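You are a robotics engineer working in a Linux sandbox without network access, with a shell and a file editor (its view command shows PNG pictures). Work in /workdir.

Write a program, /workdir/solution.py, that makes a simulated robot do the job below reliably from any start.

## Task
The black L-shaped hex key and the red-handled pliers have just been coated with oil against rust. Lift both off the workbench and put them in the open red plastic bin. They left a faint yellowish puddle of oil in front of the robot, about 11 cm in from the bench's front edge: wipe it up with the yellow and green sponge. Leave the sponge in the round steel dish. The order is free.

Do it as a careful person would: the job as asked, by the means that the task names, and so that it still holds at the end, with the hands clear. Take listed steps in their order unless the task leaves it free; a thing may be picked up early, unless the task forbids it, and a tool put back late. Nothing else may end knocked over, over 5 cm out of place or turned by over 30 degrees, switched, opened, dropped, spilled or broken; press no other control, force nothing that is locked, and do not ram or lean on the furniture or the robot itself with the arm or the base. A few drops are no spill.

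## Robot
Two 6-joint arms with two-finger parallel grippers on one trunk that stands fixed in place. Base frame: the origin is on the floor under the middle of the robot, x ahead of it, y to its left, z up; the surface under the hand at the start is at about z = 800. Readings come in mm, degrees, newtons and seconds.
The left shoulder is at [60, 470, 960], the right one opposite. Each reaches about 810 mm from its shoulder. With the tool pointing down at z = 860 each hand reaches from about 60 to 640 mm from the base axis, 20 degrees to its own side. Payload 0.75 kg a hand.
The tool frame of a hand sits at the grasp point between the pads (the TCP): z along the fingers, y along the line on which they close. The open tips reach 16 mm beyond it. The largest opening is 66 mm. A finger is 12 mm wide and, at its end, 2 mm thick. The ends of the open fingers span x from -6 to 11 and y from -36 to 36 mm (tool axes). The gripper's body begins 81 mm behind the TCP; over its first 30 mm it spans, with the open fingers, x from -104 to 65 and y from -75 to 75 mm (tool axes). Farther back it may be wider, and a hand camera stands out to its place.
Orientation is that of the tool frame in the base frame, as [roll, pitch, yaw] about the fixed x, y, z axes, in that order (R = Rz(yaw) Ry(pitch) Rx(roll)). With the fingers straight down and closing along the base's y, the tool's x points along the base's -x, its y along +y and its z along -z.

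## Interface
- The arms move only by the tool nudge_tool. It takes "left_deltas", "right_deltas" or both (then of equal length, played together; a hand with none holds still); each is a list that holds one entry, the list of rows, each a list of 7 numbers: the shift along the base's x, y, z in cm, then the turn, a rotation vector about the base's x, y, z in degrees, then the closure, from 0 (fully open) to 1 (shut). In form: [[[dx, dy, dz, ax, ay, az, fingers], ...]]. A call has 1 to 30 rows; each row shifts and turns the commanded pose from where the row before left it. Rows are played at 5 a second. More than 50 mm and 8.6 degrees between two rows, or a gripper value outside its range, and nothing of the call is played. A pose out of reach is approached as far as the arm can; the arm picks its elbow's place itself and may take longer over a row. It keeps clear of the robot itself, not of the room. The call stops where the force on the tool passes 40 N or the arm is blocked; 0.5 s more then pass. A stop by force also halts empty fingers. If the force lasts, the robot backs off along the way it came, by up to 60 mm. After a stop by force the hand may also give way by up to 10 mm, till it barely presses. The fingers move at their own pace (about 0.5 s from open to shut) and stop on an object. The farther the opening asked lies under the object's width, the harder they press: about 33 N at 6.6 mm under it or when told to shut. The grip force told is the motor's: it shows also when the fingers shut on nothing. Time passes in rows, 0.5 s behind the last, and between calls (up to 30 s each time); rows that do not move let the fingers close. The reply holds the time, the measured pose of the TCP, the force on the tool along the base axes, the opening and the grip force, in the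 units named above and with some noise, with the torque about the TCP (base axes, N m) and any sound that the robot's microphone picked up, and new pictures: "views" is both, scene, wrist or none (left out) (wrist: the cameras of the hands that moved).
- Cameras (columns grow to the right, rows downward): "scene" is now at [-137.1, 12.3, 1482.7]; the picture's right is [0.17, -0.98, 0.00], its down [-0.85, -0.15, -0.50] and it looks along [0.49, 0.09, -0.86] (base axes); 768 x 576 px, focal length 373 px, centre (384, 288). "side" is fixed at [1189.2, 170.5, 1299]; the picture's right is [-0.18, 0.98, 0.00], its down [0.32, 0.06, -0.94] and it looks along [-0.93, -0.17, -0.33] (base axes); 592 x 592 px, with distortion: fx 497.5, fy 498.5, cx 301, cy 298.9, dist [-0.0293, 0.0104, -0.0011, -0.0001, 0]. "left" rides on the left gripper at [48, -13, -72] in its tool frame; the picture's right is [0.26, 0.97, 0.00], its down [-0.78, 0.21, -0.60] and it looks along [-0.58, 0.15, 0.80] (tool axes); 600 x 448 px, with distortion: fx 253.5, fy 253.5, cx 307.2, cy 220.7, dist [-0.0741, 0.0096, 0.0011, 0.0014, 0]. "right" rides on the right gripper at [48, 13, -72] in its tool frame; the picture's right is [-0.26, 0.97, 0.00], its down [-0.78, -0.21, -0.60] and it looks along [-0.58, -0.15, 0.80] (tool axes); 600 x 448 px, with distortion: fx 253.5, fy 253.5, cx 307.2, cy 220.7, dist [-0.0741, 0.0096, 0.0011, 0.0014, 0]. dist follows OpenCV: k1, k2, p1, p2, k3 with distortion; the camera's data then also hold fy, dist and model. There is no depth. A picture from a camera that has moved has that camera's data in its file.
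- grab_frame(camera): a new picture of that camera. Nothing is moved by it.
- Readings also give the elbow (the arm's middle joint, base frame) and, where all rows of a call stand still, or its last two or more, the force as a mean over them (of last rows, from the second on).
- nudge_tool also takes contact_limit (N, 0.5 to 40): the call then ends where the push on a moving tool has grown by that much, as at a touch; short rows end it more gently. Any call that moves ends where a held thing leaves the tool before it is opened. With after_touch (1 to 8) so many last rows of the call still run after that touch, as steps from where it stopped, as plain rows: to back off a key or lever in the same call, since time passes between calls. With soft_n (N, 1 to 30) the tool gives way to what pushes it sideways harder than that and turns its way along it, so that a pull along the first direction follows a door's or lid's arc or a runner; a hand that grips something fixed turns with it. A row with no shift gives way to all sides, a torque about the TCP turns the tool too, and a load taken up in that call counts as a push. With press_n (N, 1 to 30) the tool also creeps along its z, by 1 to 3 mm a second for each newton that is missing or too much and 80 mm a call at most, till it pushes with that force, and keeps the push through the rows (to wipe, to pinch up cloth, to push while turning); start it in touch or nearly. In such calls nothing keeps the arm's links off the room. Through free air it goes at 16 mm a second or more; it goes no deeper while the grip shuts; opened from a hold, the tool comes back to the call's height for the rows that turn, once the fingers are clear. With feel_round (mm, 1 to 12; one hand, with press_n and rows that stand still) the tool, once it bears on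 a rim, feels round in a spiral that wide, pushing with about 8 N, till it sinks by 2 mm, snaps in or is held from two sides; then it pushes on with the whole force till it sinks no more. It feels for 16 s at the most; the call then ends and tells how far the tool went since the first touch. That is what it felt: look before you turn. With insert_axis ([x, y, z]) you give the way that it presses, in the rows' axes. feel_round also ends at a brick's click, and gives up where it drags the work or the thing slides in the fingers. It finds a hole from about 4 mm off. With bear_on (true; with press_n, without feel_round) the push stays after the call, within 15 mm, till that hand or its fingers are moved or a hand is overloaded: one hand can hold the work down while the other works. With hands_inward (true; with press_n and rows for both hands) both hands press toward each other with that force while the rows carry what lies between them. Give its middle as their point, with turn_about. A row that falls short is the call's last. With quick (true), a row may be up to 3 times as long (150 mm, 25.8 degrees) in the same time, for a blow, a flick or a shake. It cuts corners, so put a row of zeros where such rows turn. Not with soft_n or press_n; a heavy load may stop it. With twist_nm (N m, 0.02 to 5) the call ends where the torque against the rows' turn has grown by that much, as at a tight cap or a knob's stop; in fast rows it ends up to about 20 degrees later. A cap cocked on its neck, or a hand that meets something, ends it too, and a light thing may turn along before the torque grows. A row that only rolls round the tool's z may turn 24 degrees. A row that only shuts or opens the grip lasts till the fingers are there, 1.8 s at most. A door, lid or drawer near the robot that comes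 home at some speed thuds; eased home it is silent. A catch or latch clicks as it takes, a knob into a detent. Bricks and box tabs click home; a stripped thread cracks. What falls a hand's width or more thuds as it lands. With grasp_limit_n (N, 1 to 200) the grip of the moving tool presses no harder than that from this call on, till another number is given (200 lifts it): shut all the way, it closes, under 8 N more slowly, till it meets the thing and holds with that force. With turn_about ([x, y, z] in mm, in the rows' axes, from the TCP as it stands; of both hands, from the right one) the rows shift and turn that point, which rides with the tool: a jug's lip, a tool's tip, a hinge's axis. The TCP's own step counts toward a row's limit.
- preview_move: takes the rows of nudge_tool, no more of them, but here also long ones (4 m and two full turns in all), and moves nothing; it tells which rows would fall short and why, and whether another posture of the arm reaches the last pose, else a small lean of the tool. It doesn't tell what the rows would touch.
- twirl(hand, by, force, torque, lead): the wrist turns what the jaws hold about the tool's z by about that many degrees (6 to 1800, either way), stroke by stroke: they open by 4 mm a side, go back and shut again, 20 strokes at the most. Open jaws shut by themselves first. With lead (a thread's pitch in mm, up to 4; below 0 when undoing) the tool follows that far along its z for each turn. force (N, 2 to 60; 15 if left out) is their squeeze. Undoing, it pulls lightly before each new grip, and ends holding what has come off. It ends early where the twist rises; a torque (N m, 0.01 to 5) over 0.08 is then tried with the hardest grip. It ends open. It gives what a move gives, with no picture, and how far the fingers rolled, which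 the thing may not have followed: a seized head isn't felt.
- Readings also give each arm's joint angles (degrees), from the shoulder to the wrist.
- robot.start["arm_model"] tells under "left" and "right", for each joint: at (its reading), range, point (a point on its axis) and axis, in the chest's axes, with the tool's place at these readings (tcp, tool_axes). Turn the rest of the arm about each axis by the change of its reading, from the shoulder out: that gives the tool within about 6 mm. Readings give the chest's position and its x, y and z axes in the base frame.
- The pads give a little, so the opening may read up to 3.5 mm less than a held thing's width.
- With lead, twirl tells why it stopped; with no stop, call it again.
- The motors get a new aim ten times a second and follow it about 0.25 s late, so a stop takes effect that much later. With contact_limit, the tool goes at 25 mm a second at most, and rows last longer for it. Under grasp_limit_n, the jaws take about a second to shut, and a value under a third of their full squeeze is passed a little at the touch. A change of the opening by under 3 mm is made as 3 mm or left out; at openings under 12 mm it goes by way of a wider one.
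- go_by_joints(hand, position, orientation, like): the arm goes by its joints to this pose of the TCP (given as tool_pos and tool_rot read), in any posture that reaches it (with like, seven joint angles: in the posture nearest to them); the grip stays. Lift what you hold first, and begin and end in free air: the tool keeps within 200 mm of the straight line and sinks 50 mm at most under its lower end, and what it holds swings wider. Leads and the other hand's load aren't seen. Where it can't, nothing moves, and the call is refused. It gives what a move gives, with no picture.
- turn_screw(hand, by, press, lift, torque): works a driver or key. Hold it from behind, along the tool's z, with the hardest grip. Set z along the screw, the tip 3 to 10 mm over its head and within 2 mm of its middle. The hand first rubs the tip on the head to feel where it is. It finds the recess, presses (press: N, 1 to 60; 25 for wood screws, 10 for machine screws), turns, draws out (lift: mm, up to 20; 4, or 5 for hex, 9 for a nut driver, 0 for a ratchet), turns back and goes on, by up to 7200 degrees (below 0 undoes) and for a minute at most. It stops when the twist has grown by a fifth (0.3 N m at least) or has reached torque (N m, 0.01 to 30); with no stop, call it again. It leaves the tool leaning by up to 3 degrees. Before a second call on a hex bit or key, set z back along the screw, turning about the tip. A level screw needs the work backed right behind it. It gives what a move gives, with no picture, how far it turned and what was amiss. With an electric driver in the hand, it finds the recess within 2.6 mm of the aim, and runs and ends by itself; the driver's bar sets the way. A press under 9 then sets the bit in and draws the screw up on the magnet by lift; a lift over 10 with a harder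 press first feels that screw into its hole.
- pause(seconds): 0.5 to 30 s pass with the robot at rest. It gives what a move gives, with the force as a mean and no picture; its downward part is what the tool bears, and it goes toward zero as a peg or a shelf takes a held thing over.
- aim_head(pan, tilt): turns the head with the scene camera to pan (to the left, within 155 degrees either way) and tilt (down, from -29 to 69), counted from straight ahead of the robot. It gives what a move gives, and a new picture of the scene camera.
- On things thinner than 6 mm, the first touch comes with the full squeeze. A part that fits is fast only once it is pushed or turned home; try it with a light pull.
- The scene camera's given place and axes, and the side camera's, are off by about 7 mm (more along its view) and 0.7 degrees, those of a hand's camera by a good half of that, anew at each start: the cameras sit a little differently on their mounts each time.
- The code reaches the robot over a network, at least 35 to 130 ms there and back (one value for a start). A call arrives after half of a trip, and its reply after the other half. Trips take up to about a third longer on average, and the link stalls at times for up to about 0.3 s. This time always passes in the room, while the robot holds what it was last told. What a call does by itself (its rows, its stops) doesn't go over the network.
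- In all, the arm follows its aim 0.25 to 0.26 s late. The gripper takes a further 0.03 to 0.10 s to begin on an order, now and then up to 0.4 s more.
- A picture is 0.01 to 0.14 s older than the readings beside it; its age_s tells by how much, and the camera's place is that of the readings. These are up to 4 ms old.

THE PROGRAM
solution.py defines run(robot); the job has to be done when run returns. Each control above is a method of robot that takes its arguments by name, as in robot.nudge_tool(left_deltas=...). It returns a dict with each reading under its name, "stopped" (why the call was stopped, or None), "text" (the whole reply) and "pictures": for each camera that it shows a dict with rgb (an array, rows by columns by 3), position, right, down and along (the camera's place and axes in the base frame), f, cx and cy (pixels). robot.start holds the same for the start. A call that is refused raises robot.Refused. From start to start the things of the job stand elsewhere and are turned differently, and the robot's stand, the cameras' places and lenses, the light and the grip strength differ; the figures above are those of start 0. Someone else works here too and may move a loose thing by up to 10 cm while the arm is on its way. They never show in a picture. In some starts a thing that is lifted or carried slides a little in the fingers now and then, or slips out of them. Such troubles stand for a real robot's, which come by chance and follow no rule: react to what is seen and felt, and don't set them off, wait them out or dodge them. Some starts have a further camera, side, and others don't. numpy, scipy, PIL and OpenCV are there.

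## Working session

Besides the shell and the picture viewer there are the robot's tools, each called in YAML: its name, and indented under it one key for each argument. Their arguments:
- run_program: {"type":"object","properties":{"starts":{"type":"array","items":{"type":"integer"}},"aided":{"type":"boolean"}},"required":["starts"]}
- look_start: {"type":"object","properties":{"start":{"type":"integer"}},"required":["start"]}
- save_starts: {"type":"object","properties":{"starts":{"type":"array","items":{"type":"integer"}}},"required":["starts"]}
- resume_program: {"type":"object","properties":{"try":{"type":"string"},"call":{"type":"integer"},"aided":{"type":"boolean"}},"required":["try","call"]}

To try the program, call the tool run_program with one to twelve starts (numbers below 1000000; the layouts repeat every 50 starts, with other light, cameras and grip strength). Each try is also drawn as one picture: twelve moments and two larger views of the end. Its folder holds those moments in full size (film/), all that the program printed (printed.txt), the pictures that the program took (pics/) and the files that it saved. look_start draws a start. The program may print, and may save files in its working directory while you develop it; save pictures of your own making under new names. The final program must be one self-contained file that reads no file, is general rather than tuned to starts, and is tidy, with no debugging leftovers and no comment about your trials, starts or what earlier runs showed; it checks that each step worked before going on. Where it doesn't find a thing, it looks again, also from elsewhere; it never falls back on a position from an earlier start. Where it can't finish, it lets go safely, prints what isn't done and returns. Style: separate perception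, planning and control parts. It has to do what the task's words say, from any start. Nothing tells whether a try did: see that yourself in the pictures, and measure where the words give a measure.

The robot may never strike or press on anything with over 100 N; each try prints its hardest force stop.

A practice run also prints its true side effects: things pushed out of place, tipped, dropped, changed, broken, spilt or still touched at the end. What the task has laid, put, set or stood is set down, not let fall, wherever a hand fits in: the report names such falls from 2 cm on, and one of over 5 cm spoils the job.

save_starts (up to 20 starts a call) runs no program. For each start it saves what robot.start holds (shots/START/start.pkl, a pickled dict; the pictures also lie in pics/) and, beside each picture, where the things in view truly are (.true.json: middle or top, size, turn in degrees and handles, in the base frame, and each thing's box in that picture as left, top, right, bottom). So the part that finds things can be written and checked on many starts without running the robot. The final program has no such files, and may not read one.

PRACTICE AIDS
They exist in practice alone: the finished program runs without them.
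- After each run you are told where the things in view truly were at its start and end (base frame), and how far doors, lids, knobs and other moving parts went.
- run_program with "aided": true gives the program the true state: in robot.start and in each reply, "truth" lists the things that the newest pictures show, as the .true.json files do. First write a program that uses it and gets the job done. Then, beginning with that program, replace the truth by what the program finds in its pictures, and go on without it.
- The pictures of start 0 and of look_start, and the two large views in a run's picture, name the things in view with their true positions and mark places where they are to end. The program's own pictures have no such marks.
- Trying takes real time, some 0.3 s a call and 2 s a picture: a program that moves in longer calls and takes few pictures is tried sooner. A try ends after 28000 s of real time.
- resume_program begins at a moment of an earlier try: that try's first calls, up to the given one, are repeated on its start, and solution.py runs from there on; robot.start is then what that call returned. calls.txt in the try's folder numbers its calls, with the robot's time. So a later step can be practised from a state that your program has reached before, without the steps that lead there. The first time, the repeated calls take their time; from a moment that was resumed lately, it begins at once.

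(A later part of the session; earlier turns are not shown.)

```bash
cd /workdir && cat src/c_planning.py
```

```text
# ======================================================================================
# Planning
# ======================================================================================

class Terrain:
    """The heights over the bench that a hand and its load have to clear, and the poses tried so far."""

    def __init__(self, edge, clutter, things, tried=()):
        self.edge, self.heights, self.wider = edge, clutter.copy(), {}
        self.tried = np.reshape(tried, (-1, 6))
        for thing in things:
            low, high = (GROUND.index(thing.xy + way * thing.kind.radius).astype(int) for way in (-1, 1))
            window = tuple(slice(max(a, 0), b + 1) for a, b in zip(low, high))
            self.heights[window] += thing.heights(GROUND.points[window])

    def lowest(self, points, places, margin):
        """How low the fingertips can go at each place, with these points about them staying clear."""
        if margin not in self.wider:
            heights = cv2.dilate(self.heights, disc(margin / GROUND.step))
            self.wider[margin] = heights + (heights > 25) * np.float32(margin / 2)
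        stride = (GROUND.shape[1], 1)
        cells = np.round(GROUND.index(places)).astype(int) @ stride
        cells = cells[:, None] + np.round(points[:, :2] / GROUND.step).astype(int) @ stride
        return BENCH + (self.wider[margin].take(cells, mode="clip") - points[:, 2].astype(np.float32)).max(1)

    def from_edge(self, points, places):
        """How far in from the bench's front edge all the points lie, at each place."""
        return places[:, 0] + points[:, 0].min() - self.edge

    def staleness(self, pose, places):
        """The cost, at each place, of a pose like one that has been tried again and again."""
        apart = np.linalg.norm(places[:, None] - self.tried[:, :2], axis=-1) / 25
        askew = np.linalg.norm(wrap(pose[3:] - self.tried[:, 3:]), axis=-1) / (20 * DEG)
        return 4 * np.maximum(np.exp(-apart ** 2 - askew ** 2).sum(1) - 2, 0)


@dataclass(frozen=True)
class Grip:
    """A way to hold a thing."""
    kind: Kind
    side: int
    hold: Hold
    turn: float
    lean: float        # about the line on which the fingers close
    roll: float
    opening: float

    def pose(self, thing):
        """The hand's pose that holds the thing so while it lies flat."""
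        yaw = thing.yaw + self.turn
        corner = 5 * abs(np.sin(self.lean)) + self.opening / 2 * abs(np.sin(self.roll))
        height = thing.floor + max(self.hold.height, corner)
        return np.r_[thing.world(self.hold.point), BENCH + height, yaw, spin(yaw) @ (self.roll, self.lean)]

    def in_hand(self, local, height):
        """Points of the held thing in tool axes, measured from between the fingertips."""
        thing = Thing(self.kind, 0, 0, 0, self.side)
        pose = self.pose(thing)
        return (at_height(thing.world(local), height) - pose[:3]) @ orientation(pose)

    @cached_property
    def load(self):
        return np.vstack([self.in_hand(self.kind.footprint, height) for height in (0, self.kind.height)])

    @cached_property
    def dangling(self):
        """About where the load's long end would hang if it swung between the fingers."""
        return corners((-30, 30), (-20, 20), (0.75 * np.abs(self.load[:, 0]).max(),))

    def points(self, arm, loaded):
        if not loaded:
            return hand_points(arm.sign, self.opening)
        return np.vstack([self.load, hand_points(arm.sign, self.hold.release)])

    def thing_at(self, pose):
        """Where the held thing lies if the hand lets go in this pose."""
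        origin, ahead = self.in_hand([(0, 0), (1, 0)], 0) @ orientation(pose).T + pose[:3]
        return Thing(self.kind, *origin[:2], np.arctan2(*(ahead - origin)[1::-1]), self.side)


@dataclass(frozen=True)
class Plan:
    cost: float = np.inf
    pose: np.ndarray = None
    arm: Arm = None
    grip: Grip = None

    def __bool__(self):
        return bool(np.isfinite(self.cost))


def cheapest(plans):
    return min(plans, key=lambda plan: plan.cost, default=Plan())


def best_place(costs, pose, places, arm, grip):
    best = np.argmin(costs)
    return Plan(costs[best], np.r_[places[best], pose[2:]], arm, grip)


def strain(arm, pose, places):
    """The cost of stretching the arm and rolling the wrist to take this pose at each place."""
    wrist = arm.wrist(at_height(places, pose[2] - BENCH), orientation(pose))
    stretch = np.linalg.norm(wrist, axis=1)
    roll = np.abs(wrap(pose[3] - np.arctan2(wrist[:, 1], wrist[:, 0])))
    cost = 4 * ramp(stretch, REACH - 60, REACH) ** 2 + 8 * ramp(stretch, EASY_REACH, REACH)
    cost += ramp(roll, 110 * DEG, WRIST_ROLL)
    return np.where((stretch <= REACH) & (stretch > 200) & (roll <= WRIST_ROLL), cost, np.inf)


def crowding(pose, places, points, terrain):
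    """The cost of coming close to other things in this pose at each place."""
    cost, close, points = np.zeros(len(places)), np.arange(len(places)), points @ orientation(pose).T
    for margin, price in ((24, 0.5), (14, 1.5), (8, 4), (4, np.inf)):
        if len(close):
            close = close[terrain.lowest(points, places[close], margin) > pose[2] + 1.5]
            cost[close] += price
    return cost


def effort(arm, pose, places, points, terrain):
    cost = strain(arm, pose, places) + terrain.staleness(pose, places)
    reached = np.isfinite(cost)
    cost[reached] += crowding(pose, places[reached], points, terrain)
    return cost


def skew(arm, pose, places):
    """The cost of a sponge that doesn't point at the shoulder: along that line the arm drags and swerves."""
    x, y = (places - arm.shoulder[:2]).T
    return 3 * np.sin(pose[3] - np.arctan2(y, x)) ** 2


def grips(thing):
    """The ways to hold a thing, each with the cost of its awkwardness; the easiest come first."""
    ways = []
    for hold in (hold for hold in thing.kind.holds if thing.spread <= hold.most_spread):
        rolls = [(0, 0)] + [(way * roll, cost) for roll, cost in hold.rolls for way in (-1, 1)]
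        leans = range(-40, 41, 8)
        for (opening, narrow), (roll, uneven), half, lean in product(hold.openings, rolls, (0, np.pi), leans):
            grip = Grip(thing.kind, thing.side, hold, hold.direction + half, lean * DEG, roll * DEG, opening)
            ways.append((hold.cost + narrow + uneven + (lean / 18) ** 2, grip))
    return sorted(ways, key=lambda way: way[0])


def plan_picks(arm, thing, terrain, count):
    """The best few ways, all unlike each other, for this arm to take the thing."""
    best = defaultdict(Plan)
    for cost, grip in grips(thing):
        manner = (grip.turn, grip.lean)
        if cost < best[manner].cost:
            pose = grip.pose(thing)
            cost += effort(arm, pose, pose[None, :2], grip.points(arm, False), terrain)[0]
            best[manner] = cheapest([best[manner], Plan(cost, pose, arm, grip)])
    return sorted(filter(None, best.values()), key=lambda plan: plan.cost)[:count]


def plan_drop(arm, grip, box, terrain):
    """Where in the bin to let go of a tool: as low as the hand can get, and with one end on the floor."""
    places = box.world(Grid((0, 0), (48, 36), 6).points.reshape(-1, 2))
    hand, floor, plans = hand_points(arm.sign, grip.hold.release), BENCH + BIN_FLOOR, []
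    hand = hand[hand[:, 2] > -160]
    for turn, lean, roll in product(range(0, 360, 15), (0, -10, 10, -20, 20), (0, -8, 8)):
        yaw = box.yaw + turn * DEG
        pose = np.r_[box.xy, BENCH + 70, yaw, spin(yaw) @ (roll * DEG, lean * DEG)]
        tool = orientation(pose)
        load, points = grip.load @ tool.T, hand @ tool.T
        cost = strain(arm, pose, places) + terrain.staleness(pose, places) + (lean / 20) ** 2 + (roll / 8) ** 2
        fit = np.isfinite(cost)
        fit[fit] = terrain.lowest(load, places[fit], 8) < BENCH + 70
        if fit.any():
            bare, loaded = (np.array([terrain.lowest(part, places[fit], margin) for margin in (4, 8, 14)])
                            for part in (points, load))
            levels, low, high = np.maximum(bare, loaded), load[:, 2].min(), load[:, 2].max()
            falls = levels + (low + high - grip.kind.height) / 2 - floor
            gap = np.maximum(np.maximum(bare[1], levels[0]) + low - floor, 0) * ramp(falls[0], 8, 24)
            cost = cost[fit] + (0.15, 0.1, 0.05) @ np.clip(falls, 12, 90) + 0.3 * gap + 10 * ramp(falls[0], 34, 42)
            cost[falls[0] > 43] = np.inf
            plans.append(best_place(cost, at_level(pose, levels[0, cost.argmin()]), places[fit], arm, grip))
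    return cheapest(plans)


def plan_rest(arm, grip, terrain, near, receiver=None):
    """A free place on the bench to set a thing down, where the receiving arm can take it well."""
    shifts = Grid((380, 0), (160, 400), 20).points.reshape(-1, 2)
    takers = [(cost, way) for cost, way in grips(Thing(grip.kind, 0, 0, 0, grip.side))
              if cost < 2 and receiver]
    plans = []
    for yaw in np.arange(0, 2 * np.pi, 15 * DEG):
        thing = Thing(grip.kind, 0, 0, yaw, grip.side)
        pose = grip.pose(thing)
        places = shifts + pose[:2]
        cost = effort(arm, pose, places, grip.points(arm, True), terrain) + np.linalg.norm(places - near, axis=1) / 300
        cost += skew(arm, pose, places) * (grip.kind == SPONGE)
        inset = terrain.from_edge(grip.load @ orientation(pose).T, places)
        cost += np.where(inset > 5, 2 * ramp(inset, 40, 5), np.inf)
        fit = np.isfinite(cost)
        if fit.any() and receiver:
            cost[fit] += np.min([extra + effort(receiver, way.pose(thing), shifts[fit] + way.pose(thing)[:2],
                                                way.points(receiver, False), terrain) for extra, way in takers], axis=0)
        plans.append(best_place(cost, pose, places, arm, grip))
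    return cheapest(plans)


def plan_delivery(arm, grip, box, terrain, near):
    """Into the bin or, if this arm can't do that well, to where the other arm can take over."""
    drop = plan_drop(arm, grip, box, terrain)
    if box.y * arm.sign > 0:
        return drop
    relay = plan_rest(arm, grip, terrain, near, arm.other)
    return cheapest([drop, replace(relay, cost=relay.cost + 18)])


def plan_stowing(tool, box, terrain):
    """The way to take a tool that gets it into the bin best."""
    return cheapest(replace(pick, cost=pick.cost + plan_delivery(arm, pick.grip, box, terrain, tool.xy).cost)
                    for arm in (LEFT, RIGHT) for pick in plan_picks(arm, tool, terrain, 9))


def plan_dish(arm, grip, dish, terrain):
    plans, points = [], hand_points(arm.sign, grip.hold.release)
    for yaw in np.arange(0, 2 * np.pi, 15 * DEG):
        pose = grip.pose(Thing(grip.kind, dish.x, dish.y, yaw, floor=DISH_FLOOR))
        place = pose[None, :2]
        cost = effort(arm, pose, place, points, terrain) + skew(arm, pose, place)
        plans.append(best_place(cost, pose, place, arm, grip))
    return cheapest(plans)


def longest_run(allowed):
    """The indices of the longest unbroken stretch of allowed places."""
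    runs = np.split(np.arange(len(allowed)), np.flatnonzero(np.diff(allowed)) + 1)
    return max((run[allowed[run]] for run in runs), key=len)


def plan_strokes(arm, grip, oil, yaw, terrain):
    """Broadside strokes of the sponge at one yaw, in lanes side by side; the plan's pose is the row of their ends."""
    plans, step, sinking = [], 8.0, 6.0
    points = np.vstack([grip.load, hand_points(arm.sign, grip.hold.widths[1]) + (0, 0, sinking)])
    sponge = Thing(grip.kind, *oil.mean(0), yaw)
    pose, local = grip.pose(sponge), sponge.local(oil)
    (left, near), (right, far) = local.min(0), local.max(0)
    inset = min(25, (right - left) / 2)
    usual, spare = sorted(span(left + inset, right - inset, 40), key=abs), [left + 42, right - 42]
    lanes = []
    for lane in usual + spare:
        stops = np.array([(lane, y) for y in span(near - 20, far + 20, step)])
        places = sponge.world(stops + grip.hold.point)
        costs = strain(arm, pose, places) + skew(arm, pose, places)
        costs[terrain.from_edge(grip.load @ orientation(pose).T, places) < -10] = np.inf
        rubs = step * (grip.kind.outline(local[::3, None] - stops) < -5)
        lanes.append((places, costs, crowding(pose, places, points, terrain), rubs))
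    for most_crowded in (0, 0.5, 2):
        ends, cost, rubbed, missed = [], 0.0, 0.0, 1.0
        for number, (places, costs, crowded, rubs) in enumerate(lanes):
            run = longest_run(np.isfinite(costs) & (crowded <= most_crowded))
            more = rubbed + rubs[:, run].sum(1)
            fewer = 1 - ramp(more, 0, 30).mean()
            if len(run) > 3 and (number < len(usual) or fewer < missed - 0.02):
                ends.append([np.r_[places[i], pose[2:]] for i in (run[0], run[-1])])
                cost, rubbed, missed = cost + costs[run].mean(), more, fewer
        if ends:
            plans.append(Plan(cost / len(ends) + 2 * most_crowded + 60 * missed, np.array(ends), arm, grip))
    return cheapest(plans)


def plan_wipe(arm, grip, oil, terrain):
    """The best strokes over those of the oily points that a sponge can get at."""
    oil = oil[terrain.lowest(np.zeros((1, 3)), oil, 14) <= BENCH]
    return cheapest(plan_strokes(arm, grip, oil, yaw, terrain) for yaw in np.arange(0, 2 * np.pi, 15 * DEG) if len(oil))


def plan_sponging(sponge, oil, dish, terrain):
    """The way to take the sponge that serves best for the wiping, if any is due, and for the dish."""
    plans = []
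    for arm in (LEFT, RIGHT):
        for pick in plan_picks(arm, sponge, terrain, 18):
            cost = pick.cost + plan_dish(arm, pick.grip, dish, terrain).cost
            if oil is not None and np.isfinite(cost):
                cost += plan_wipe(arm, pick.grip, oil, terrain).cost
            plans.append(replace(pick, cost=cost))
    return cheapest(plans)


def search_spots(box):
    """Places to look at from close by: in the bin, behind it, and then all over the bench."""
    by_bin = [box.xy, box.xy * (1 + 170 / np.linalg.norm(box.xy))] if box else []
    return by_bin + list(np.array([(500, 100), (480, -130), (330, -100), (500, -380), (300, -380), (330, 520)], float))


def plan_viewpoint(spot):
    """The nearer arm, and a pose from which its camera looks down on the spot."""
    arm = LEFT if spot[1] > 0 else RIGHT
    outward = (spot - arm.shoulder[:2]) / np.linalg.norm(spot - arm.shoulder[:2])
    return arm, np.r_[spot - 50 * outward, BENCH + 190, np.arctan2(outward[1], outward[0]), 0, 0]


def plan_route(arm, start, goal, points, terrain, least):
    """Up, across at a level that clears everything on the way, and to over the goal."""
    start, goal = arm.unwound(start), arm.unwound(goal)
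    count = int(max(np.linalg.norm(goal[:2] - start[:2]) / 25, np.abs(goal[3:] - start[3:]).max() / (10 * DEG))) + 2
    line, level = np.linspace(start, goal, count), least
    for _ in range(2):
        route = [arm.within_reach(at_level(pose, level)) for pose in line]
        level = max(least, 22 + max(terrain.lowest(points @ orientation(p).T, p[None, :2], 24)[0] for p in route))
    levels = np.maximum(level, np.linspace(start[2], level, count))
    return [arm.within_reach(at_level(pose, z)) for pose, z in zip(line, levels)]
```

```bash
cd /workdir && cat src/e_job.py
```

```text
# ======================================================================================
# The job
# ======================================================================================

class Worker:
    """Keeps track of the bench, and takes, carries and sets down things with the two hands."""

    def __init__(self, robot):
        self.link = Link(robot)
        self.hands = {arm: Hand(self.link, arm) for arm in (LEFT, RIGHT)}
        self.things = {}        # what is known to stand on the bench
        self.in_bin = set()
        self.ruled_out = []     # what the head camera took for a thing and a close look didn't
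        self.tried = []         # the poses that the hands have gone for
        self.head_error, self.reference = np.zeros(6), None
        self.edge, self.clutter = PLATFORM_EDGE, np.zeros(GROUND.shape, np.float32)

    # ---- looking ---------------------------------------------------------------------

    def holder(self, kind):
        return next((hand for hand in self.hands.values() if hand.grip and hand.grip.kind == kind), None)

    def terrain(self, without=None):
        things = [thing for kind, thing in self.things.items() if kind != without]
        return Terrain(self.edge, self.clutter, things, self.tried)

    def head_view(self):
        view = View(self.link.head_picture())
        view.position, view.axes = view.position + self.head_error[:3], turned(self.head_error[3:]) @ view.axes
        for hand in self.hands.values():
            view.hide(hand.solids(), 8)
        return view

    def resting(self, view, thing):
        """The sponge lies higher in the dish than on the bench, which shifts it in a picture."""
        if thing.kind != SPONGE or DISH not in self.things:
            return thing
        floor = DISH_FLOOR * (self.things[DISH].distance(thing.xy) < -25)
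        return thing if floor == thing.floor else refine(view, replace(thing, floor=floor))

    def survey(self):
        """Looks over the bench with the head camera; True if anything has moved."""
        view, before = self.head_view(), dict(self.things)
        for kind in (BIN, SPONGE, DISH, PLIERS, KEY):
            if kind in self.in_bin or self.holder(kind):
                continue
            known = self.things.pop(kind, None)
            thing = follow_up(view, kind, known)
            if thing and (thing is known or not any(
                    other.kind == kind and thing.shift_from(other) < 25 for other in self.ruled_out)):
                self.things[kind] = self.resting(view, thing)
                view.hide(self.things[kind].solids() if kind in (BIN, SPONGE) else [], 1)
        if DISH not in self.things and SPONGE in self.things and sponge_in_dish(before):
            x, y = before[DISH].xy + self.things[SPONGE].xy - before[SPONGE].xy    # the sponge masks its shine
            self.things[DISH] = replace(before[DISH], x=x, y=y)
        return self.things != before

    def aim_head(self, pan, tilt):
        """Turns the head, and finds with the hands' cameras how far its camera's given place is off."""
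        self.link.call("aim_head", pan=pan, tilt=tilt)
        self.head_error = np.zeros(6)
        head = self.head_view()
        looks = [(hand.look(head), hand.shift) for hand in self.hands.values()]
        self.head_error = mount_error(head, [(view, shift) for view, shift in looks if view.registered])
        for hand in self.hands.values():
            hand.shift = np.zeros(3)

    def map_bench(self):
        """Takes the head picture that all later ones are compared with."""
        self.park_all()
        for pan, tilt in ((0, 50), (20, 55), (-20, 55), (0, 45)):
            self.aim_head(pan, tilt)
            self.things.clear()
            self.survey()
            if BIN in self.things:
                break
        reference = self.head_view()
        for thing in self.things.values():
            reference.hide(thing.solids(), 3)
        self.edge = front_edge(reference)
        self.clutter, self.reference = map_clutter(reference, self.edge), reference

    def look(self, hand, into_bin=False):
        view = hand.look(self.reference)
        if BIN in self.things and not into_bin:
            view.hide(self.things[BIN].solids(), 4)
        return view

    def look_closely(self, hand, kind, tolerance):
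        """Takes the thing's place from the hand's camera."""
        view = self.look(hand)
        known = self.things.pop(kind)
        thing = track(view, known, known.xy, 120)
        if not thing:
            self.ruled_out.append(known)
            raise Setback(f"a close look didn't show the {kind.name}")
        self.things[kind] = thing = self.resting(view, thing)
        if thing.shift_from(known) > tolerance:
            raise Setback(f"a close look showed the {kind.name} elsewhere")
        return thing

    def look_into_bin(self, hand, kind):
        if shows_in_bin(self.look(hand, into_bin=True), kind, self.things[BIN]):
            self.in_bin.add(kind)

    def hand_over(self, spot):
        """Brings a hand's camera over the spot."""
        arm, pose = plan_viewpoint(spot)
        hand = self.hands[arm]
        if not hand.grip:
            hand.opening = MAX_OPENING
        self.travel(hand, pose, pose[2])
        return hand

    def step_back(self):
        self.park_all()
        self.survey()

    def search(self, kind):
        """Looks for a thing with the head, then with the hands' cameras from place to place."""
        self.step_back()
        for spot in search_spots(self.things.get(BIN)):
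            if kind in self.things or kind in self.in_bin or kind is BIN:
                break
            hand = self.hand_over(spot)
            if kind in (KEY, PLIERS) and BIN in self.things and self.things[BIN].distance(spot) < 0:
                self.look_into_bin(hand, kind)
                continue
            view = self.look(hand)
            if thing := find(view, kind, spot, 180):
                self.things[kind] = self.resting(view, thing)
        if kind not in self.things and kind not in self.in_bin:
            self.ruled_out.clear()
            raise Impasse(f"the {kind.name} can't be found")

    def locate(self, kind):
        if kind not in self.things:
            self.search(kind)
        return self.things.get(kind)

    def inspect_oil(self):
        """The film of oil and the smears, as the head camera shows them."""
        self.step_back()
        views, things = [self.head_view() for _ in range(2)], self.things.values()
        return oil_film(views, things), oil_smears(views, self.reference, things)

    def inspect_oil_closely(self, spot):
        film = oil_film([self.look(self.hand_over(spot))], self.things.values())
        return film * (np.linalg.norm(OIL.points - spot, axis=-1) < 130)

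    # ---- moving ----------------------------------------------------------------------

    def park(self, hand):
        """Out of the other arm's way and out of the head camera's."""
        spot = hand.arm.parking
        if np.linalg.norm(hand.pose[:3] - spot[:3]) > 50:
            route = plan_route(hand.arm, hand.pose, spot, hand.points, self.terrain(), BENCH + 170)
            hand.lift(route[0][2])
            levels = np.linspace(route[0][2], spot[2], len(route))
            hand.move([at_level(pose, z) for pose, z in zip(route, levels)][1:], 40)

    def park_all(self):
        for hand in self.hands.values():
            self.park(hand)

    def travel(self, hand, goal, least):
        """Goes to over the goal, no lower than the level least."""
        self.park(self.hands[hand.arm.other])
        route = plan_route(hand.arm, hand.pose, goal, hand.points, self.terrain(), least)
        hand.lift(route[0][2])
        hand.move(route[1:], 25 if hand.grip else 35)

    def hover(self, hand, goal, height):
        """Goes to over the goal and makes sure that nothing has moved meanwhile."""
        self.travel(hand, goal, goal[2] + height)
        if self.survey():
            raise Setback("something on the bench has moved")
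        self.tried.append(goal)

    def close_in(self, plan):
        """Brings the open fingers to just over the thing, looking at it on the way; returns where it lies."""
        hand, grip, kind = self.hands[plan.arm], plan.grip, plan.grip.kind
        hand.opening = MAX_OPENING
        self.hover(hand, grip.pose(self.things[kind]), 100)
        thing = self.look_closely(hand, kind, 14)
        hand.opening = grip.opening
        for height in (45, 16):
            hand.descend(grip.pose(thing), thing.top + height, 8)
            thing = self.look_closely(hand, kind, 10)
        return thing

    def take(self, plan):
        hand, grip, thing = self.hands[plan.arm], plan.grip, self.close_in(plan)
        goal = grip.pose(thing)
        if thing.kind == SPONGE and thing.kind is not SPONGE_ON_EDGE:
            self.straddle(hand, goal, thing.top)
        else:
            hand.descend(goal, thing.top + 5, 6, 1.5)
            hand.descend(goal, goal[2] - 10, 22)    # the bench is felt for: heights from pictures are less sure
        if abs(grip.roll) > 6 * DEG:                # the lower finger rises as it closes
            hand.open(grip.hold.widths[1] + 2)
            hand.sink(goal, hand.pose[2] - 8)
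        if not hand.take_hold(grip):
            self.let_go(hand, grip)
            raise Setback(f"the fingers missed the {thing.kind.name}")
        del self.things[thing.kind]
        hand.lift(hand.pose[2] + 20)

    def straddle(self, hand, goal, top):
        """The sponge all but fills the open fingers, so they go in a little way and centre it first."""
        goal = goal + np.r_[orientation(goal)[:, 1] * hand.aside, 0, 0, 0]
        hand.descend(goal, top + 5, 6, 1.2)
        hand.descend(goal, top - 7, 8)
        hand.open(MAX_OPENING - 8)
        hand.open(MAX_OPENING)
        for level in (hand.pose[2], goal[2]):
            hand.sink(hand.pose, level)
            if side := denting_finger(self.look(hand), hand.pose):
                hand.aside = np.clip(hand.aside + 1.3 * side, -4, 4)
                self.leave_sponge(hand)
                raise Setback("a finger landed on the sponge")

    def rise_freely(self, hand, floor):
        """Lifts the open hand in two steps; False as soon as the sponge shows to come along."""
        for height in (58, 85):
            hand.lift(BENCH + floor + height)
            if sponge_hangs(self.look(hand), hand.pose, floor):
                return False
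        return True

    def leave_sponge(self, hand):
        """Takes the open hand off the sponge. If that is caught in it, it is pressed down and let go anew."""
        spot = hand.pose
        floor = DISH_FLOOR * (DISH in self.things and self.things[DISH].distance(spot) < 0)
        for _ in range(6):
            if self.rise_freely(hand, floor):
                return
            hand.sink(spot, BENCH + floor + 2)
            hand.shut(FLAT_HOLD.force)
            hand.open_rising(MAX_OPENING)

    def let_go(self, hand, grip):
        if grip.kind == SPONGE:
            hand.open_rising(grip.hold.release)
            self.leave_sponge(hand)
        else:
            hand.open(grip.hold.release)

    def lower_load(self, hand, goal):
        """Brings the load to just over the goal."""
        self.hover(hand, goal, 45)
        self.look(hand)
        hand.descend(goal, goal[2] + 28, 8, 3)
        if self.survey():
            raise Setback("something on the bench has moved")

    def set_down(self, plan):
        """Lowers the load as far as it goes and lets go; returns where it should lie."""
        hand = self.hands[plan.arm]
        self.lower_load(hand, plan.pose)
        beyond = 0 if plan.grip.kind == SPONGE else 12
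        hand.descend(plan.pose, plan.pose[2] - beyond, beyond + 14)
        thing = plan.grip.thing_at(hand.pose)
        self.let_go(hand, plan.grip)
        return thing

    def put_aside(self, hand):
        """Sets the load down on a free place nearby, to be taken anew."""
        kind = hand.grip.kind
        plan = plan_rest(hand.arm, hand.grip, self.terrain(), hand.pose[:2])
        self.things[kind] = self.set_down(need(plan, f"there is no place for the {kind.name}"))

    def wipe(self, plan):
        hand, first = self.hands[plan.arm], plan.pose[0, 0]
        self.lower_load(hand, first)
        hand.descend(first, first[2] - 2, 14)
        stops = 0
        for start, end in [*plan.pose] * 3:
            for goal in (start, end, start):
                if stops < 6:
                    stops += hand.rub(goal)

    def withdraw(self):
        """Sets down whatever is still held and takes both hands clear."""
        for hand in self.hands.values():
            for _ in range(3):
                with suppress(Setback):
                    if hand.grip:
                        self.put_aside(hand)
                    self.park(hand)


def need(plan, complaint):
    if not plan:
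        raise Impasse(complaint)
    return plan


def sponge_in_dish(things):
    return SPONGE in things and DISH in things and np.linalg.norm(things[SPONGE].xy - things[DISH].xy) < 28


class Job:
    def __init__(self, robot):
        self.worker = Worker(robot)
        self.drippers = []      # the tools where they first lay
        self.puddle, self.strength = None, 0.0
        self.oil = None         # points that are still to be wiped
        self.wiped = False

    def persist(self, done, step, *arguments):
        """Repeats a step, each time from what is known by then, till it is done or hopeless."""
        patience = 24
        while not done() and patience > 0:
            patience -= 1
            try:
                step(*arguments)
            except Setback as setback:
                print(f"Looking again: {setback}.")
                if isinstance(setback, Impasse):
                    patience -= 8
                    with suppress(Setback):
                        self.worker.step_back()
        return done()

    # ---- the tools -------------------------------------------------------------------

    def stow(self, kind):
        worker = self.worker
        box, hand = worker.locate(BIN), worker.holder(kind)
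        if not hand:
            if worker.locate(kind):
                plan = plan_stowing(worker.things[kind], box, worker.terrain(kind))
                worker.take(need(plan, f"the {kind.name} can't be reached"))
            return
        plan = hand.firm and plan_delivery(hand.arm, hand.grip, box, worker.terrain(), hand.pose[:2])
        if not plan:
            worker.put_aside(hand)
        elif box.distance(plan.pose) > 0:
            worker.things[kind] = worker.set_down(plan)
        else:
            worker.set_down(plan)
            hand.lift(BENCH + 160)
            worker.look_into_bin(hand, kind)
            if kind not in worker.in_bin:
                worker.look_into_bin(worker.hand_over(box.xy), kind)

    # ---- the oil and the sponge ------------------------------------------------------

    def find_oil(self):
        """Looks for the puddle with the head, then from close by."""
        expected = np.array([self.worker.edge + OIL_INSET, 0.0])
        film, smears = self.worker.inspect_oil()
        puddle, strength = find_puddle(film, expected, self.drippers)
        for spot in [thing.xy for thing in self.drippers] + [expected]:
            if strength < FAINTEST_OIL:
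                closer = find_puddle(self.worker.inspect_oil_closely(spot), expected, self.drippers)
                puddle, strength = closer if closer[1] > 2 * FAINTEST_OIL else (puddle, strength)
        puddle |= smears & widened(puddle, 100)
        self.puddle, self.strength, self.oil = puddle, strength, OIL.points[widened(puddle, 8)]

    def check_oil(self):
        rest = oil_left(*self.worker.inspect_oil(), self.puddle, self.strength)
        self.wiped = self.strength > FAINTEST_OIL and not rest.any()
        self.oil = OIL.points[widened(rest, 15)] if rest.any() else None

    def use_sponge(self):
        worker = self.worker
        dish, hand = worker.locate(DISH), worker.holder(SPONGE)
        if not hand:
            plan = plan_sponging(worker.locate(SPONGE), self.oil, dish, worker.terrain(SPONGE))
            worker.take(need(plan, "the sponge can't be taken and used"))
        elif not hand.firm:
            worker.put_aside(hand)
        elif self.oil is not None:
            worker.wipe(need(plan_wipe(hand.arm, hand.grip, self.oil, worker.terrain()), "the oil can't be reached"))
            self.oil = None
        else:
            plan = need(plan_dish(hand.arm, hand.grip, dish, worker.terrain()), "the dish can't be reached")
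            worker.things[SPONGE] = replace(worker.set_down(plan), floor=DISH_FLOOR)
            worker.look_closely(hand, SPONGE, np.inf)

    def sponge_done(self):
        return self.oil is None and sponge_in_dish(self.worker.things)

    def clean(self):
        """Wipes the puddle and puts the sponge in the dish, and again while any oil shows."""
        self.persist(lambda: self.puddle is not None, self.find_oil)
        for _ in range(4):
            if self.sponge_done() or not self.persist(self.sponge_done, self.use_sponge):
                break
            with suppress(Setback):
                self.check_oil()
        self.oil = None
        self.persist(self.sponge_done, self.use_sponge)

    def carry_out(self):
        worker = self.worker
        if self.persist(lambda: worker.reference is not None, worker.map_bench):
            self.drippers = [worker.things[kind] for kind in (PLIERS, KEY) if kind in worker.things]
            for kind in (KEY, PLIERS, KEY):
                if not self.persist(lambda: kind in worker.in_bin, self.stow, kind):
                    worker.withdraw()
            self.clean()

    def undone(self):
        left = [f"the {kind.name} in the bin" for kind in (KEY, PLIERS) if kind not in self.worker.in_bin]
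        left += ["the oil wiped up"] * (not self.wiped)
        return left + ["the sponge in the dish"] * (not sponge_in_dish(self.worker.things))


def run(robot):
    job = Job(robot)
    for stage in (job.carry_out, job.worker.withdraw):
        try:
            stage()
        except (ArithmeticError, AttributeError, LookupError, TypeError, ValueError, cv2.error) as fault:
            print(f"Stopped by a fault: {fault!r}.")
    undone = job.undone()
    print("Not done: " + ", ".join(undone) + "." if undone else "Done.")
```

```bash
cd /workdir && cat src/a_models.py
```

```text
"""Put the oiled hex key and pliers in the bin, wipe up the oil, leave the sponge in the dish.

Lengths are in mm and angles in radians. The working frame is the base frame as the head
camera sees it: every hand picture is registered to the wood grain in the head's picture,
which tells where the hand really is.

Parts: models (shapes), perception, planning, control, and the job itself.
"""
from collections import defaultdict
from contextlib import suppress
from dataclasses import dataclass, replace
from functools import cached_property, lru_cache
from itertools import product

import cv2
import numpy as np
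from scipy.ndimage import binary_fill_holes, map_coordinates
from scipy.optimize import least_squares, minimize
from scipy.spatial import ConvexHull
from scipy.spatial.transform import Rotation

DEG = np.pi / 180


# ======================================================================================
# Models: the bench, the things and the hand
# ======================================================================================

BENCH = 800.0
PLATFORM_EDGE, PLATFORM_HEIGHT = 175.0, 40.0            # what the arms are mounted on
ZONE_MIDDLE, ZONE_HALF = (450.0, 0.0), (250.0, 560.0)   # where things are looked for


def spin(angle):
    c, s = np.cos(angle), np.sin(angle)
    return np.array([[c, -s], [s, c]])


def wrap(angle):
    return (angle + np.pi) % (2 * np.pi) - np.pi


def turned(rotvec):
    return Rotation.from_rotvec(rotvec).as_matrix()


def span(low, high, step):
    return np.linspace(low, high, int(np.ceil(abs(high - low) / step)) + 1)


def corners(xs, ys, zs):
    return np.array(list(product(xs, ys, zs)), float)


def at_height(xy, height):
    return np.concatenate([xy, np.full(xy.shape[:-1] + (1,), BENCH + height)], -1)


def ramp(value, zero, one):
    return np.clip((value - zero) / (one - zero), 0, 1)


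def to_strokes(points, strokes):
    """Signed distance from 2-D points to round-ended strokes (start, end, radius)."""
    distances = []
    for start, end, radius in strokes:
        way = np.subtract(end, start)
        along = np.clip((points - start) @ way / (way @ way), 0, 1)
        distances.append(np.linalg.norm(points - start - along[..., None] * way, axis=-1) - radius)
    return np.min(distances, axis=0)


def to_rectangle(points, half, rounding=0.0):
    out = np.abs(points) - np.array(half) + rounding
    return np.linalg.norm(np.maximum(out, 0), axis=-1) + np.minimum(out.max(-1), 0) - rounding


def both_sides(strokes):
    return strokes + [((a[0], -a[1]), (b[0], -b[1]), r) for a, b, r in strokes]


PLIERS_GRIPS = both_sides([((-98, 20.5), (-68, 21), 6.3), ((-68, 21), (-40, 19.5), 6.3),
                           ((-40, 19.5), (-7, 14.5), 6.8)])
PLIERS_STEEL = both_sides([((0, 13), (18, 7), 3.5), ((24, 4), (52, 4), 8), ((52, 3), (68, 0), 5)])
PLIERS_HINGE, PLIERS_SPREAD = 31.0, 25 * DEG
KEY_ARMS = [((0, 0), (106, 0), 4.2), ((0, 0), (0, 33), 4.2)]
DISH_RADIUS, DISH_FLOOR_RADIUS = 75.0, 61.0
BIN_HALF, BIN_WALL, BIN_HEIGHT, BIN_LIP, BIN_LIP_HALF = (117.5, 74.5), 4.0, 125.0, 68.0, 62.0
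BIN_FLOOR, DISH_FLOOR = 4.0, 14.0
MAX_OPENING, FULL_FORCE = 66.0, 200.0


def spread_out(points, angle):
    """Points of the pliers with the two halves turned apart about the hinge by the angle."""
    if not angle:
        return points
    x, y = points[..., 0] - PLIERS_HINGE, points[..., 1]
    bearing = np.maximum(np.arctan2(np.abs(y), np.abs(x)) + angle / 2, 0)
    ways = np.stack([np.sign(x) * np.cos(bearing), np.sign(y) * np.sin(bearing)], -1)
    return ways * np.hypot(x, y)[..., None] + (PLIERS_HINGE, 0)


def bin_faces():
    """The bin's floor and walls as quadrilaterals; its low end is at +x."""
    (a, b), top, lip, gap = np.array(BIN_HALF) - 1, BIN_HEIGHT, BIN_LIP, BIN_LIP_HALF
    c, d = a - 3, b - 2
    faces = [[(-c, -d, 0), (c, -d, 0), (c, d, 0), (-c, d, 0)],
             [(-c, -d, 0), (-c, d, 0), (-a, b, top), (-a, -b, top)],
             [(c, -d, 0), (c, d, 0), (a, b, lip), (a, -b, lip)]]
    for s in (-1, 1):
        faces += [[(-c, s * d, 0), (c, s * d, 0), (a, s * b, top), (-a, s * b, top)],
                  [(a, s * gap, lip), (a, s * b, lip), (a, s * b, top), (a, s * gap, top)]]
    return np.array(faces, float)


@dataclass(frozen=True)
class Hold:
    """A part by which a thing may be held, in the thing's frame."""
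    point: tuple
    cost: float
    openings: tuple            # of the fingers on the way in, each with its cost
    widths: tuple              # between which the fingers should come to rest
    release: float             # opening that lets it go
    rolls: tuple = ()          # degrees by which one finger may stand higher than the other, each with its cost
    direction: float = 0.0
    force: float = FULL_FORCE
    give: float = 4.0          # by which the width may change while the thing sits well
    height: float = 0.0        # of the fingertips over the thing's underside
    most_spread: float = np.inf


@dataclass(frozen=True)
class Mark:
    """The flat, coloured part by which a thing is recognised."""
    colour: str
    outline: object            # signed distance to it
    height: float
    rim: float = 6.0           # width of the band round it that must not have the colour
    hollow: float = np.inf     # deeper than this inside, it may be covered


@dataclass(frozen=True, eq=False)
class Kind:
    """A kind of thing in one posture, in its own frame. All postures of a kind count as equal."""
    name: str
    outline: object            # signed distance to its footprint
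    height: float
    radius: float
    least_match: float
    mark: Mark = None
    blocks: tuple = ()         # coloured convex parts, for what is recognised by its silhouette
    holds: tuple = ()
    symmetry: float = 2 * np.pi
    handed: bool = False
    hinged: bool = False

    def __eq__(self, other):
        return isinstance(other, Kind) and self.name == other.name

    def __hash__(self):
        return hash(self.name)

    @cached_property
    def footprint(self):
        """Points along the edge of the footprint."""
        axis = span(-self.radius, self.radius, 1.0)
        points = np.stack(np.meshgrid(axis, axis), -1).reshape(-1, 2)
        edge = points[np.abs(self.outline(points)) < 0.6]
        return edge[np.unique(np.round(edge / 7), axis=0, return_index=True)[1]]


def slab(half_length, across, upward, rounding):
    """A block with rounded upright edges, from its extents."""
    middles = corners((rounding - half_length, half_length - rounding), np.add(across, (rounding, -rounding)), upward)
    arc = rounding * np.array([(np.cos(a), np.sin(a), 0) for a in np.arange(12) * 30 * DEG])
    points = (middles[:, None] + arc).reshape(-1, 3)
    return points[ConvexHull(points).vertices]


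def sponge_posture(half_width, height, green, yellow, hold, symmetry):
    """The sponge lying one way; green and yellow are the extents of its layers across and upward."""
    rounding = half_width / 4.5
    blocks = (("green", slab(45.7, *green, rounding)), ("yellow", slab(45.7, *yellow, rounding)))
    holds = tuple(replace(hold, point=(x, 0), cost=abs(x) / 12) for x in (0, -12, 12))
    return Kind("sponge", lambda p: to_rectangle(p, (45, half_width), 6), height, 55, 0.4,
                blocks=blocks, holds=holds, symmetry=symmetry)


KEY_HOLD = Hold((0, 22), 4, ((38, 0), (24, 1.5)), (5, 13), 22, ((8, 8), (16, 13), (24, 19)), direction=np.pi / 2)
KEY_HOLDS = (KEY_HOLD, *(replace(KEY_HOLD, point=(x, 0), cost=cost, direction=0)
                         for x, cost in ((42, 0), (28, 0.6), (58, 0.6), (75, 2.5), (90, 5))))
PLIERS_HOLDS = (Hold((-27, 0), 0, ((66, 0),), (42, 56), 61, ((4, 4),), most_spread=5 * DEG),    # where they balance
                Hold((-14, 0), 4, ((66, 0),), (38, 53), 58, ((4, 4),), most_spread=9 * DEG),
                Hold((10, 0), 9, ((66, 0), (50, 2)), (20, 48), 54, ((4, 4),)))
FLAT_HOLD = Hold((0, 0), 0, ((66, 0),), (45, 60), 66, force=7, give=19, height=9)   # squeezed hard, it rolls over
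EDGE_HOLD = Hold((0, 0), 0, ((54, 0),), (12, 34), 60, force=7, give=10, height=20)

KEY = Kind("hex key", lambda p: to_strokes(p, KEY_ARMS), 9, 112, 0.48,
           Mark("thin dark", lambda p: to_strokes(p, KEY_ARMS), 4.5), holds=KEY_HOLDS, handed=True)
PLIERS = Kind("pliers", lambda p: to_strokes(p, PLIERS_GRIPS + PLIERS_STEEL), 17, 112, 0.3,
              Mark("red", lambda p: to_strokes(p, PLIERS_GRIPS), 8), holds=PLIERS_HOLDS, hinged=True)
PLIERS_ON_RED = replace(PLIERS, least_match=0.45, mark=Mark("steel", lambda p: to_strokes(p, PLIERS_STEEL), 8))
SPONGE = sponge_posture(30, 32, ((-31, 31), (24, 32)), ((-31, 31), (0, 24)), FLAT_HOLD, np.pi)
SPONGE_OVERTURNED = sponge_posture(30, 32, ((-31, 31), (0, 8)), ((-31, 31), (8, 32)), FLAT_HOLD, np.pi)
SPONGE_ON_EDGE = sponge_posture(16, 60, ((8, 16), (0, 60)), ((-16, 8), (0, 60)), EDGE_HOLD, 2 * np.pi)
SPONGE_POSTURES = (SPONGE, SPONGE_OVERTURNED, SPONGE_ON_EDGE)
DISH = Kind("dish", lambda p: np.linalg.norm(p, axis=-1) - DISH_RADIUS, 42, 76, 0.5,
            Mark("steel", lambda p: np.linalg.norm(p, axis=-1) - DISH_RADIUS + 1, 42, rim=10, hollow=20), symmetry=0)
BIN = Kind("bin", lambda p: to_rectangle(p, BIN_HALF), BIN_HEIGHT, 140, 0.5,
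           blocks=tuple(("within red", face) for face in bin_faces()), symmetry=np.pi)


@dataclass(frozen=True)
class Thing:
    """A thing where it was seen; side is -1 for the hex key lying on its other face."""
    kind: Kind
    x: float
    y: float
    yaw: float
    side: int = 1
    floor: float = 0.0       # height of what it lies on
    spread: float = 0.0      # how far the pliers are open
    match: float = 1.0       # how well its visible part fits, up to 1
    visible: float = 1.0     # share of it that was in view

    @property
    def xy(self):
        return np.array([self.x, self.y])

    @property
    def top(self):
        return BENCH + self.floor + self.kind.height

    def world(self, local):
        return spread_out(np.asarray(local, float) * [1, self.side], self.spread) @ spin(self.yaw).T + self.xy

    def local(self, points):
        return spread_out((np.asarray(points)[..., :2] - self.xy) @ spin(self.yaw), -self.spread) * [1, self.side]

    def distance(self, points):
        return self.kind.outline(self.local(points))

    def solids(self):
        """The thing as convex point sets."""
        if self.kind.blocks:
            return [np.c_[self.world(part[:, :2]), BENCH + self.floor + part[:, 2]] for _, part in self.kind.blocks]
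        edge = self.world(self.kind.footprint)
        return [np.vstack([at_height(edge, self.floor + height) for height in (0, self.kind.height)])]

    def heights(self, points):
        """How high the thing stands over the bench at these points; both ends of the bin count as high."""
        depth = -self.distance(points)
        if self.kind is BIN:
            return (depth > 0) * np.maximum(BIN_FLOOR, BIN_HEIGHT * ramp(depth, 2 * BIN_WALL, BIN_WALL))
        if self.kind is DISH:
            return (depth > 0) * np.maximum(DISH_FLOOR, DISH.height * ramp(depth, DISH_RADIUS - DISH_FLOOR_RADIUS, 4))
        return (depth > 0) * self.kind.height

    def shift_from(self, other):
        """The farthest that any part of the thing lies from where it does in other."""
        turn = self.kind.symmetry
        angle = abs((self.yaw - other.yaw + turn / 2) % turn - turn / 2) if turn else 0.0
        angle += abs(self.spread - other.spread) / 2
        flipped = 60.0 * (self.side != other.side or self.kind is not other.kind)
        return np.linalg.norm(self.xy - other.xy) + angle * self.kind.radius + flipped


TIP = np.array([4.0, 0.0, 16.0])   # between the fingertips, in the tool frame
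WRIST = 199.7                      # from the wrist joint to the TCP
TOOL_DOWN = np.diag([-1.0, 1.0, -1.0])
# Cross-sections of a finger: z, least x, greatest x, thickness.
FINGER = [(16, -1, 9, 2), (-10, -10, 16, 11), (-35, -19, 23, 23), (-52, -25, 30, 27), (-77, -19, 22, 27)]
# Outline of the left hand's open fingertips as its camera sees them; the right is its mirror image.
TIP_OUTLINE = np.array([[(11.5, -43.0, 0.6), (9.2, -33.3, 16), (-0.6, -33.2, 16), (-2.0, -33, -21.7)],
                        [(11.5, 44.5, -5.9), (8.4, 33.0, 16), (-0.9, 32.7, 16), (-5.1, 33, -2.5)]])


def finger_parts(opening):
    parts = []
    for s in (-1, 1):
        rings = [corners((x0, x1), (s * opening / 2, s * (opening / 2 + t)), (z,)) for z, x0, x1, t in FINGER]
        parts += [np.vstack(pair) for pair in zip(rings, rings[1:])]
    return parts


def body_parts(sign):
    """Rail, plate, motor, the two camera housings and the wrist, as convex point sets."""
    return [corners((-18, 18), (-76, 76), (-100, -77)),
            np.vstack([corners((-32, 32), (-30, 30), (-101, -97)), corners((-18, 18), (-76, 76), (-101,))]),
            corners((-64, 20), (-16, 16), (-135, -114)),
            corners((20, 65), (-27 * sign, -2 * sign), (-96, -71)),
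            np.vstack([corners((x,), (-23, 23), (z,))
                       for x, z in ((-107, -96), (-119, -122), (-75, -141), (-62, -116))]),
            corners((-34, 34), (-34, 34), (-235, -140))]


def skin(part, step=8.0):
    """Points all over the surface of a convex part."""
    points = []
    for a, b, c in part[ConvexHull(part).simplices]:
        n = int(max(np.linalg.norm(a - b), np.linalg.norm(b - c), np.linalg.norm(c - a)) / step * 2) + 1
        points += [a + (b - a) * i / n + (c - a) * j / n for i in range(n + 1) for j in range(n + 1 - i)]
    points = np.vstack([part, points])
    keep = np.unique(np.round(points / step), axis=0, return_index=True)[1]
    return np.vstack([part, points[keep]])


@lru_cache(None)
def hand_points(sign, opening):
    """Points on the side of the hand that faces the bench, measured from between the tips."""
    points = [skin(part) for part in finger_parts(opening)]
    for part in body_parts(sign):
        surface = skin(part)
        points += [part, surface[surface[:, 2] > part[:, 2].max() - 26]]
    points = np.vstack(points) - TIP
    return points[np.unique(np.round(points / 5), axis=0, return_index=True)[1]]


def orientation(pose):
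    """A pose is x, y, z of the point between the fingertips, the yaw, and the lean about x and y."""
    return turned([pose[4], pose[5], 0]) @ turned([0, 0, pose[3]]) @ TOOL_DOWN


def as_pose(tip, tool):
    lean = np.cross([0, 0, 1], -tool[:, 2]) / np.sinc(np.arccos(np.clip(-tool[2, 2], -1, 1)) / np.pi)
    upright = turned(-lean) @ tool @ TOOL_DOWN
    return np.r_[tip, np.arctan2(upright[1, 0], upright[0, 0]), lean[:2]]


def at_level(pose, z):
    return np.r_[pose[:2], z, pose[3:]]


REACH, EASY_REACH = 585.0, 565.0   # shoulder to wrist; in a straighter arm, friction reads as a collision
WRIST_ROLL = 160 * DEG             # yaw either way from straight out


@dataclass(frozen=True)
class Arm:
    name: str
    sign: int

    @property
    def shoulder(self):
        return np.array([60.0, 470.0 * self.sign, 960.0])

    @property
    def other(self):
        return RIGHT if self is LEFT else LEFT

    @property
    def parking(self):
        return np.array([265.0, 380.0 * self.sign, BENCH + 280, -25 * DEG * self.sign, 0, 0])

    def wrist(self, tips, tool):
        """The wrist joint as seen from the shoulder."""
        return tips - tool @ (TIP + (0, 0, WRIST)) - self.shoulder

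    def unwound(self, pose):
        """The pose with its yaw counted the way that the wrist can roll."""
        x, y, _ = self.wrist(pose[:3], orientation(pose))
        outward = np.arctan2(y, x)
        return np.r_[pose[:3], outward + wrap(pose[3] - outward), pose[4:]]

    def within_reach(self, pose):
        """The pose, leaning as far as it must to be reached."""
        pose, reach = np.array(pose), np.interp(pose[2] - BENCH, (40, 120), (REACH, EASY_REACH))
        for _ in range(8):
            wrist = self.wrist(pose[:3], orientation(pose))
            excess = np.clip(np.linalg.norm(wrist) - reach, 0, 25)
            pose[4:] += excess / WRIST * np.array([wrist[1], -wrist[0]]) / np.linalg.norm(wrist[:2])
        return pose


LEFT, RIGHT = Arm("left", 1), Arm("right", -1)
```

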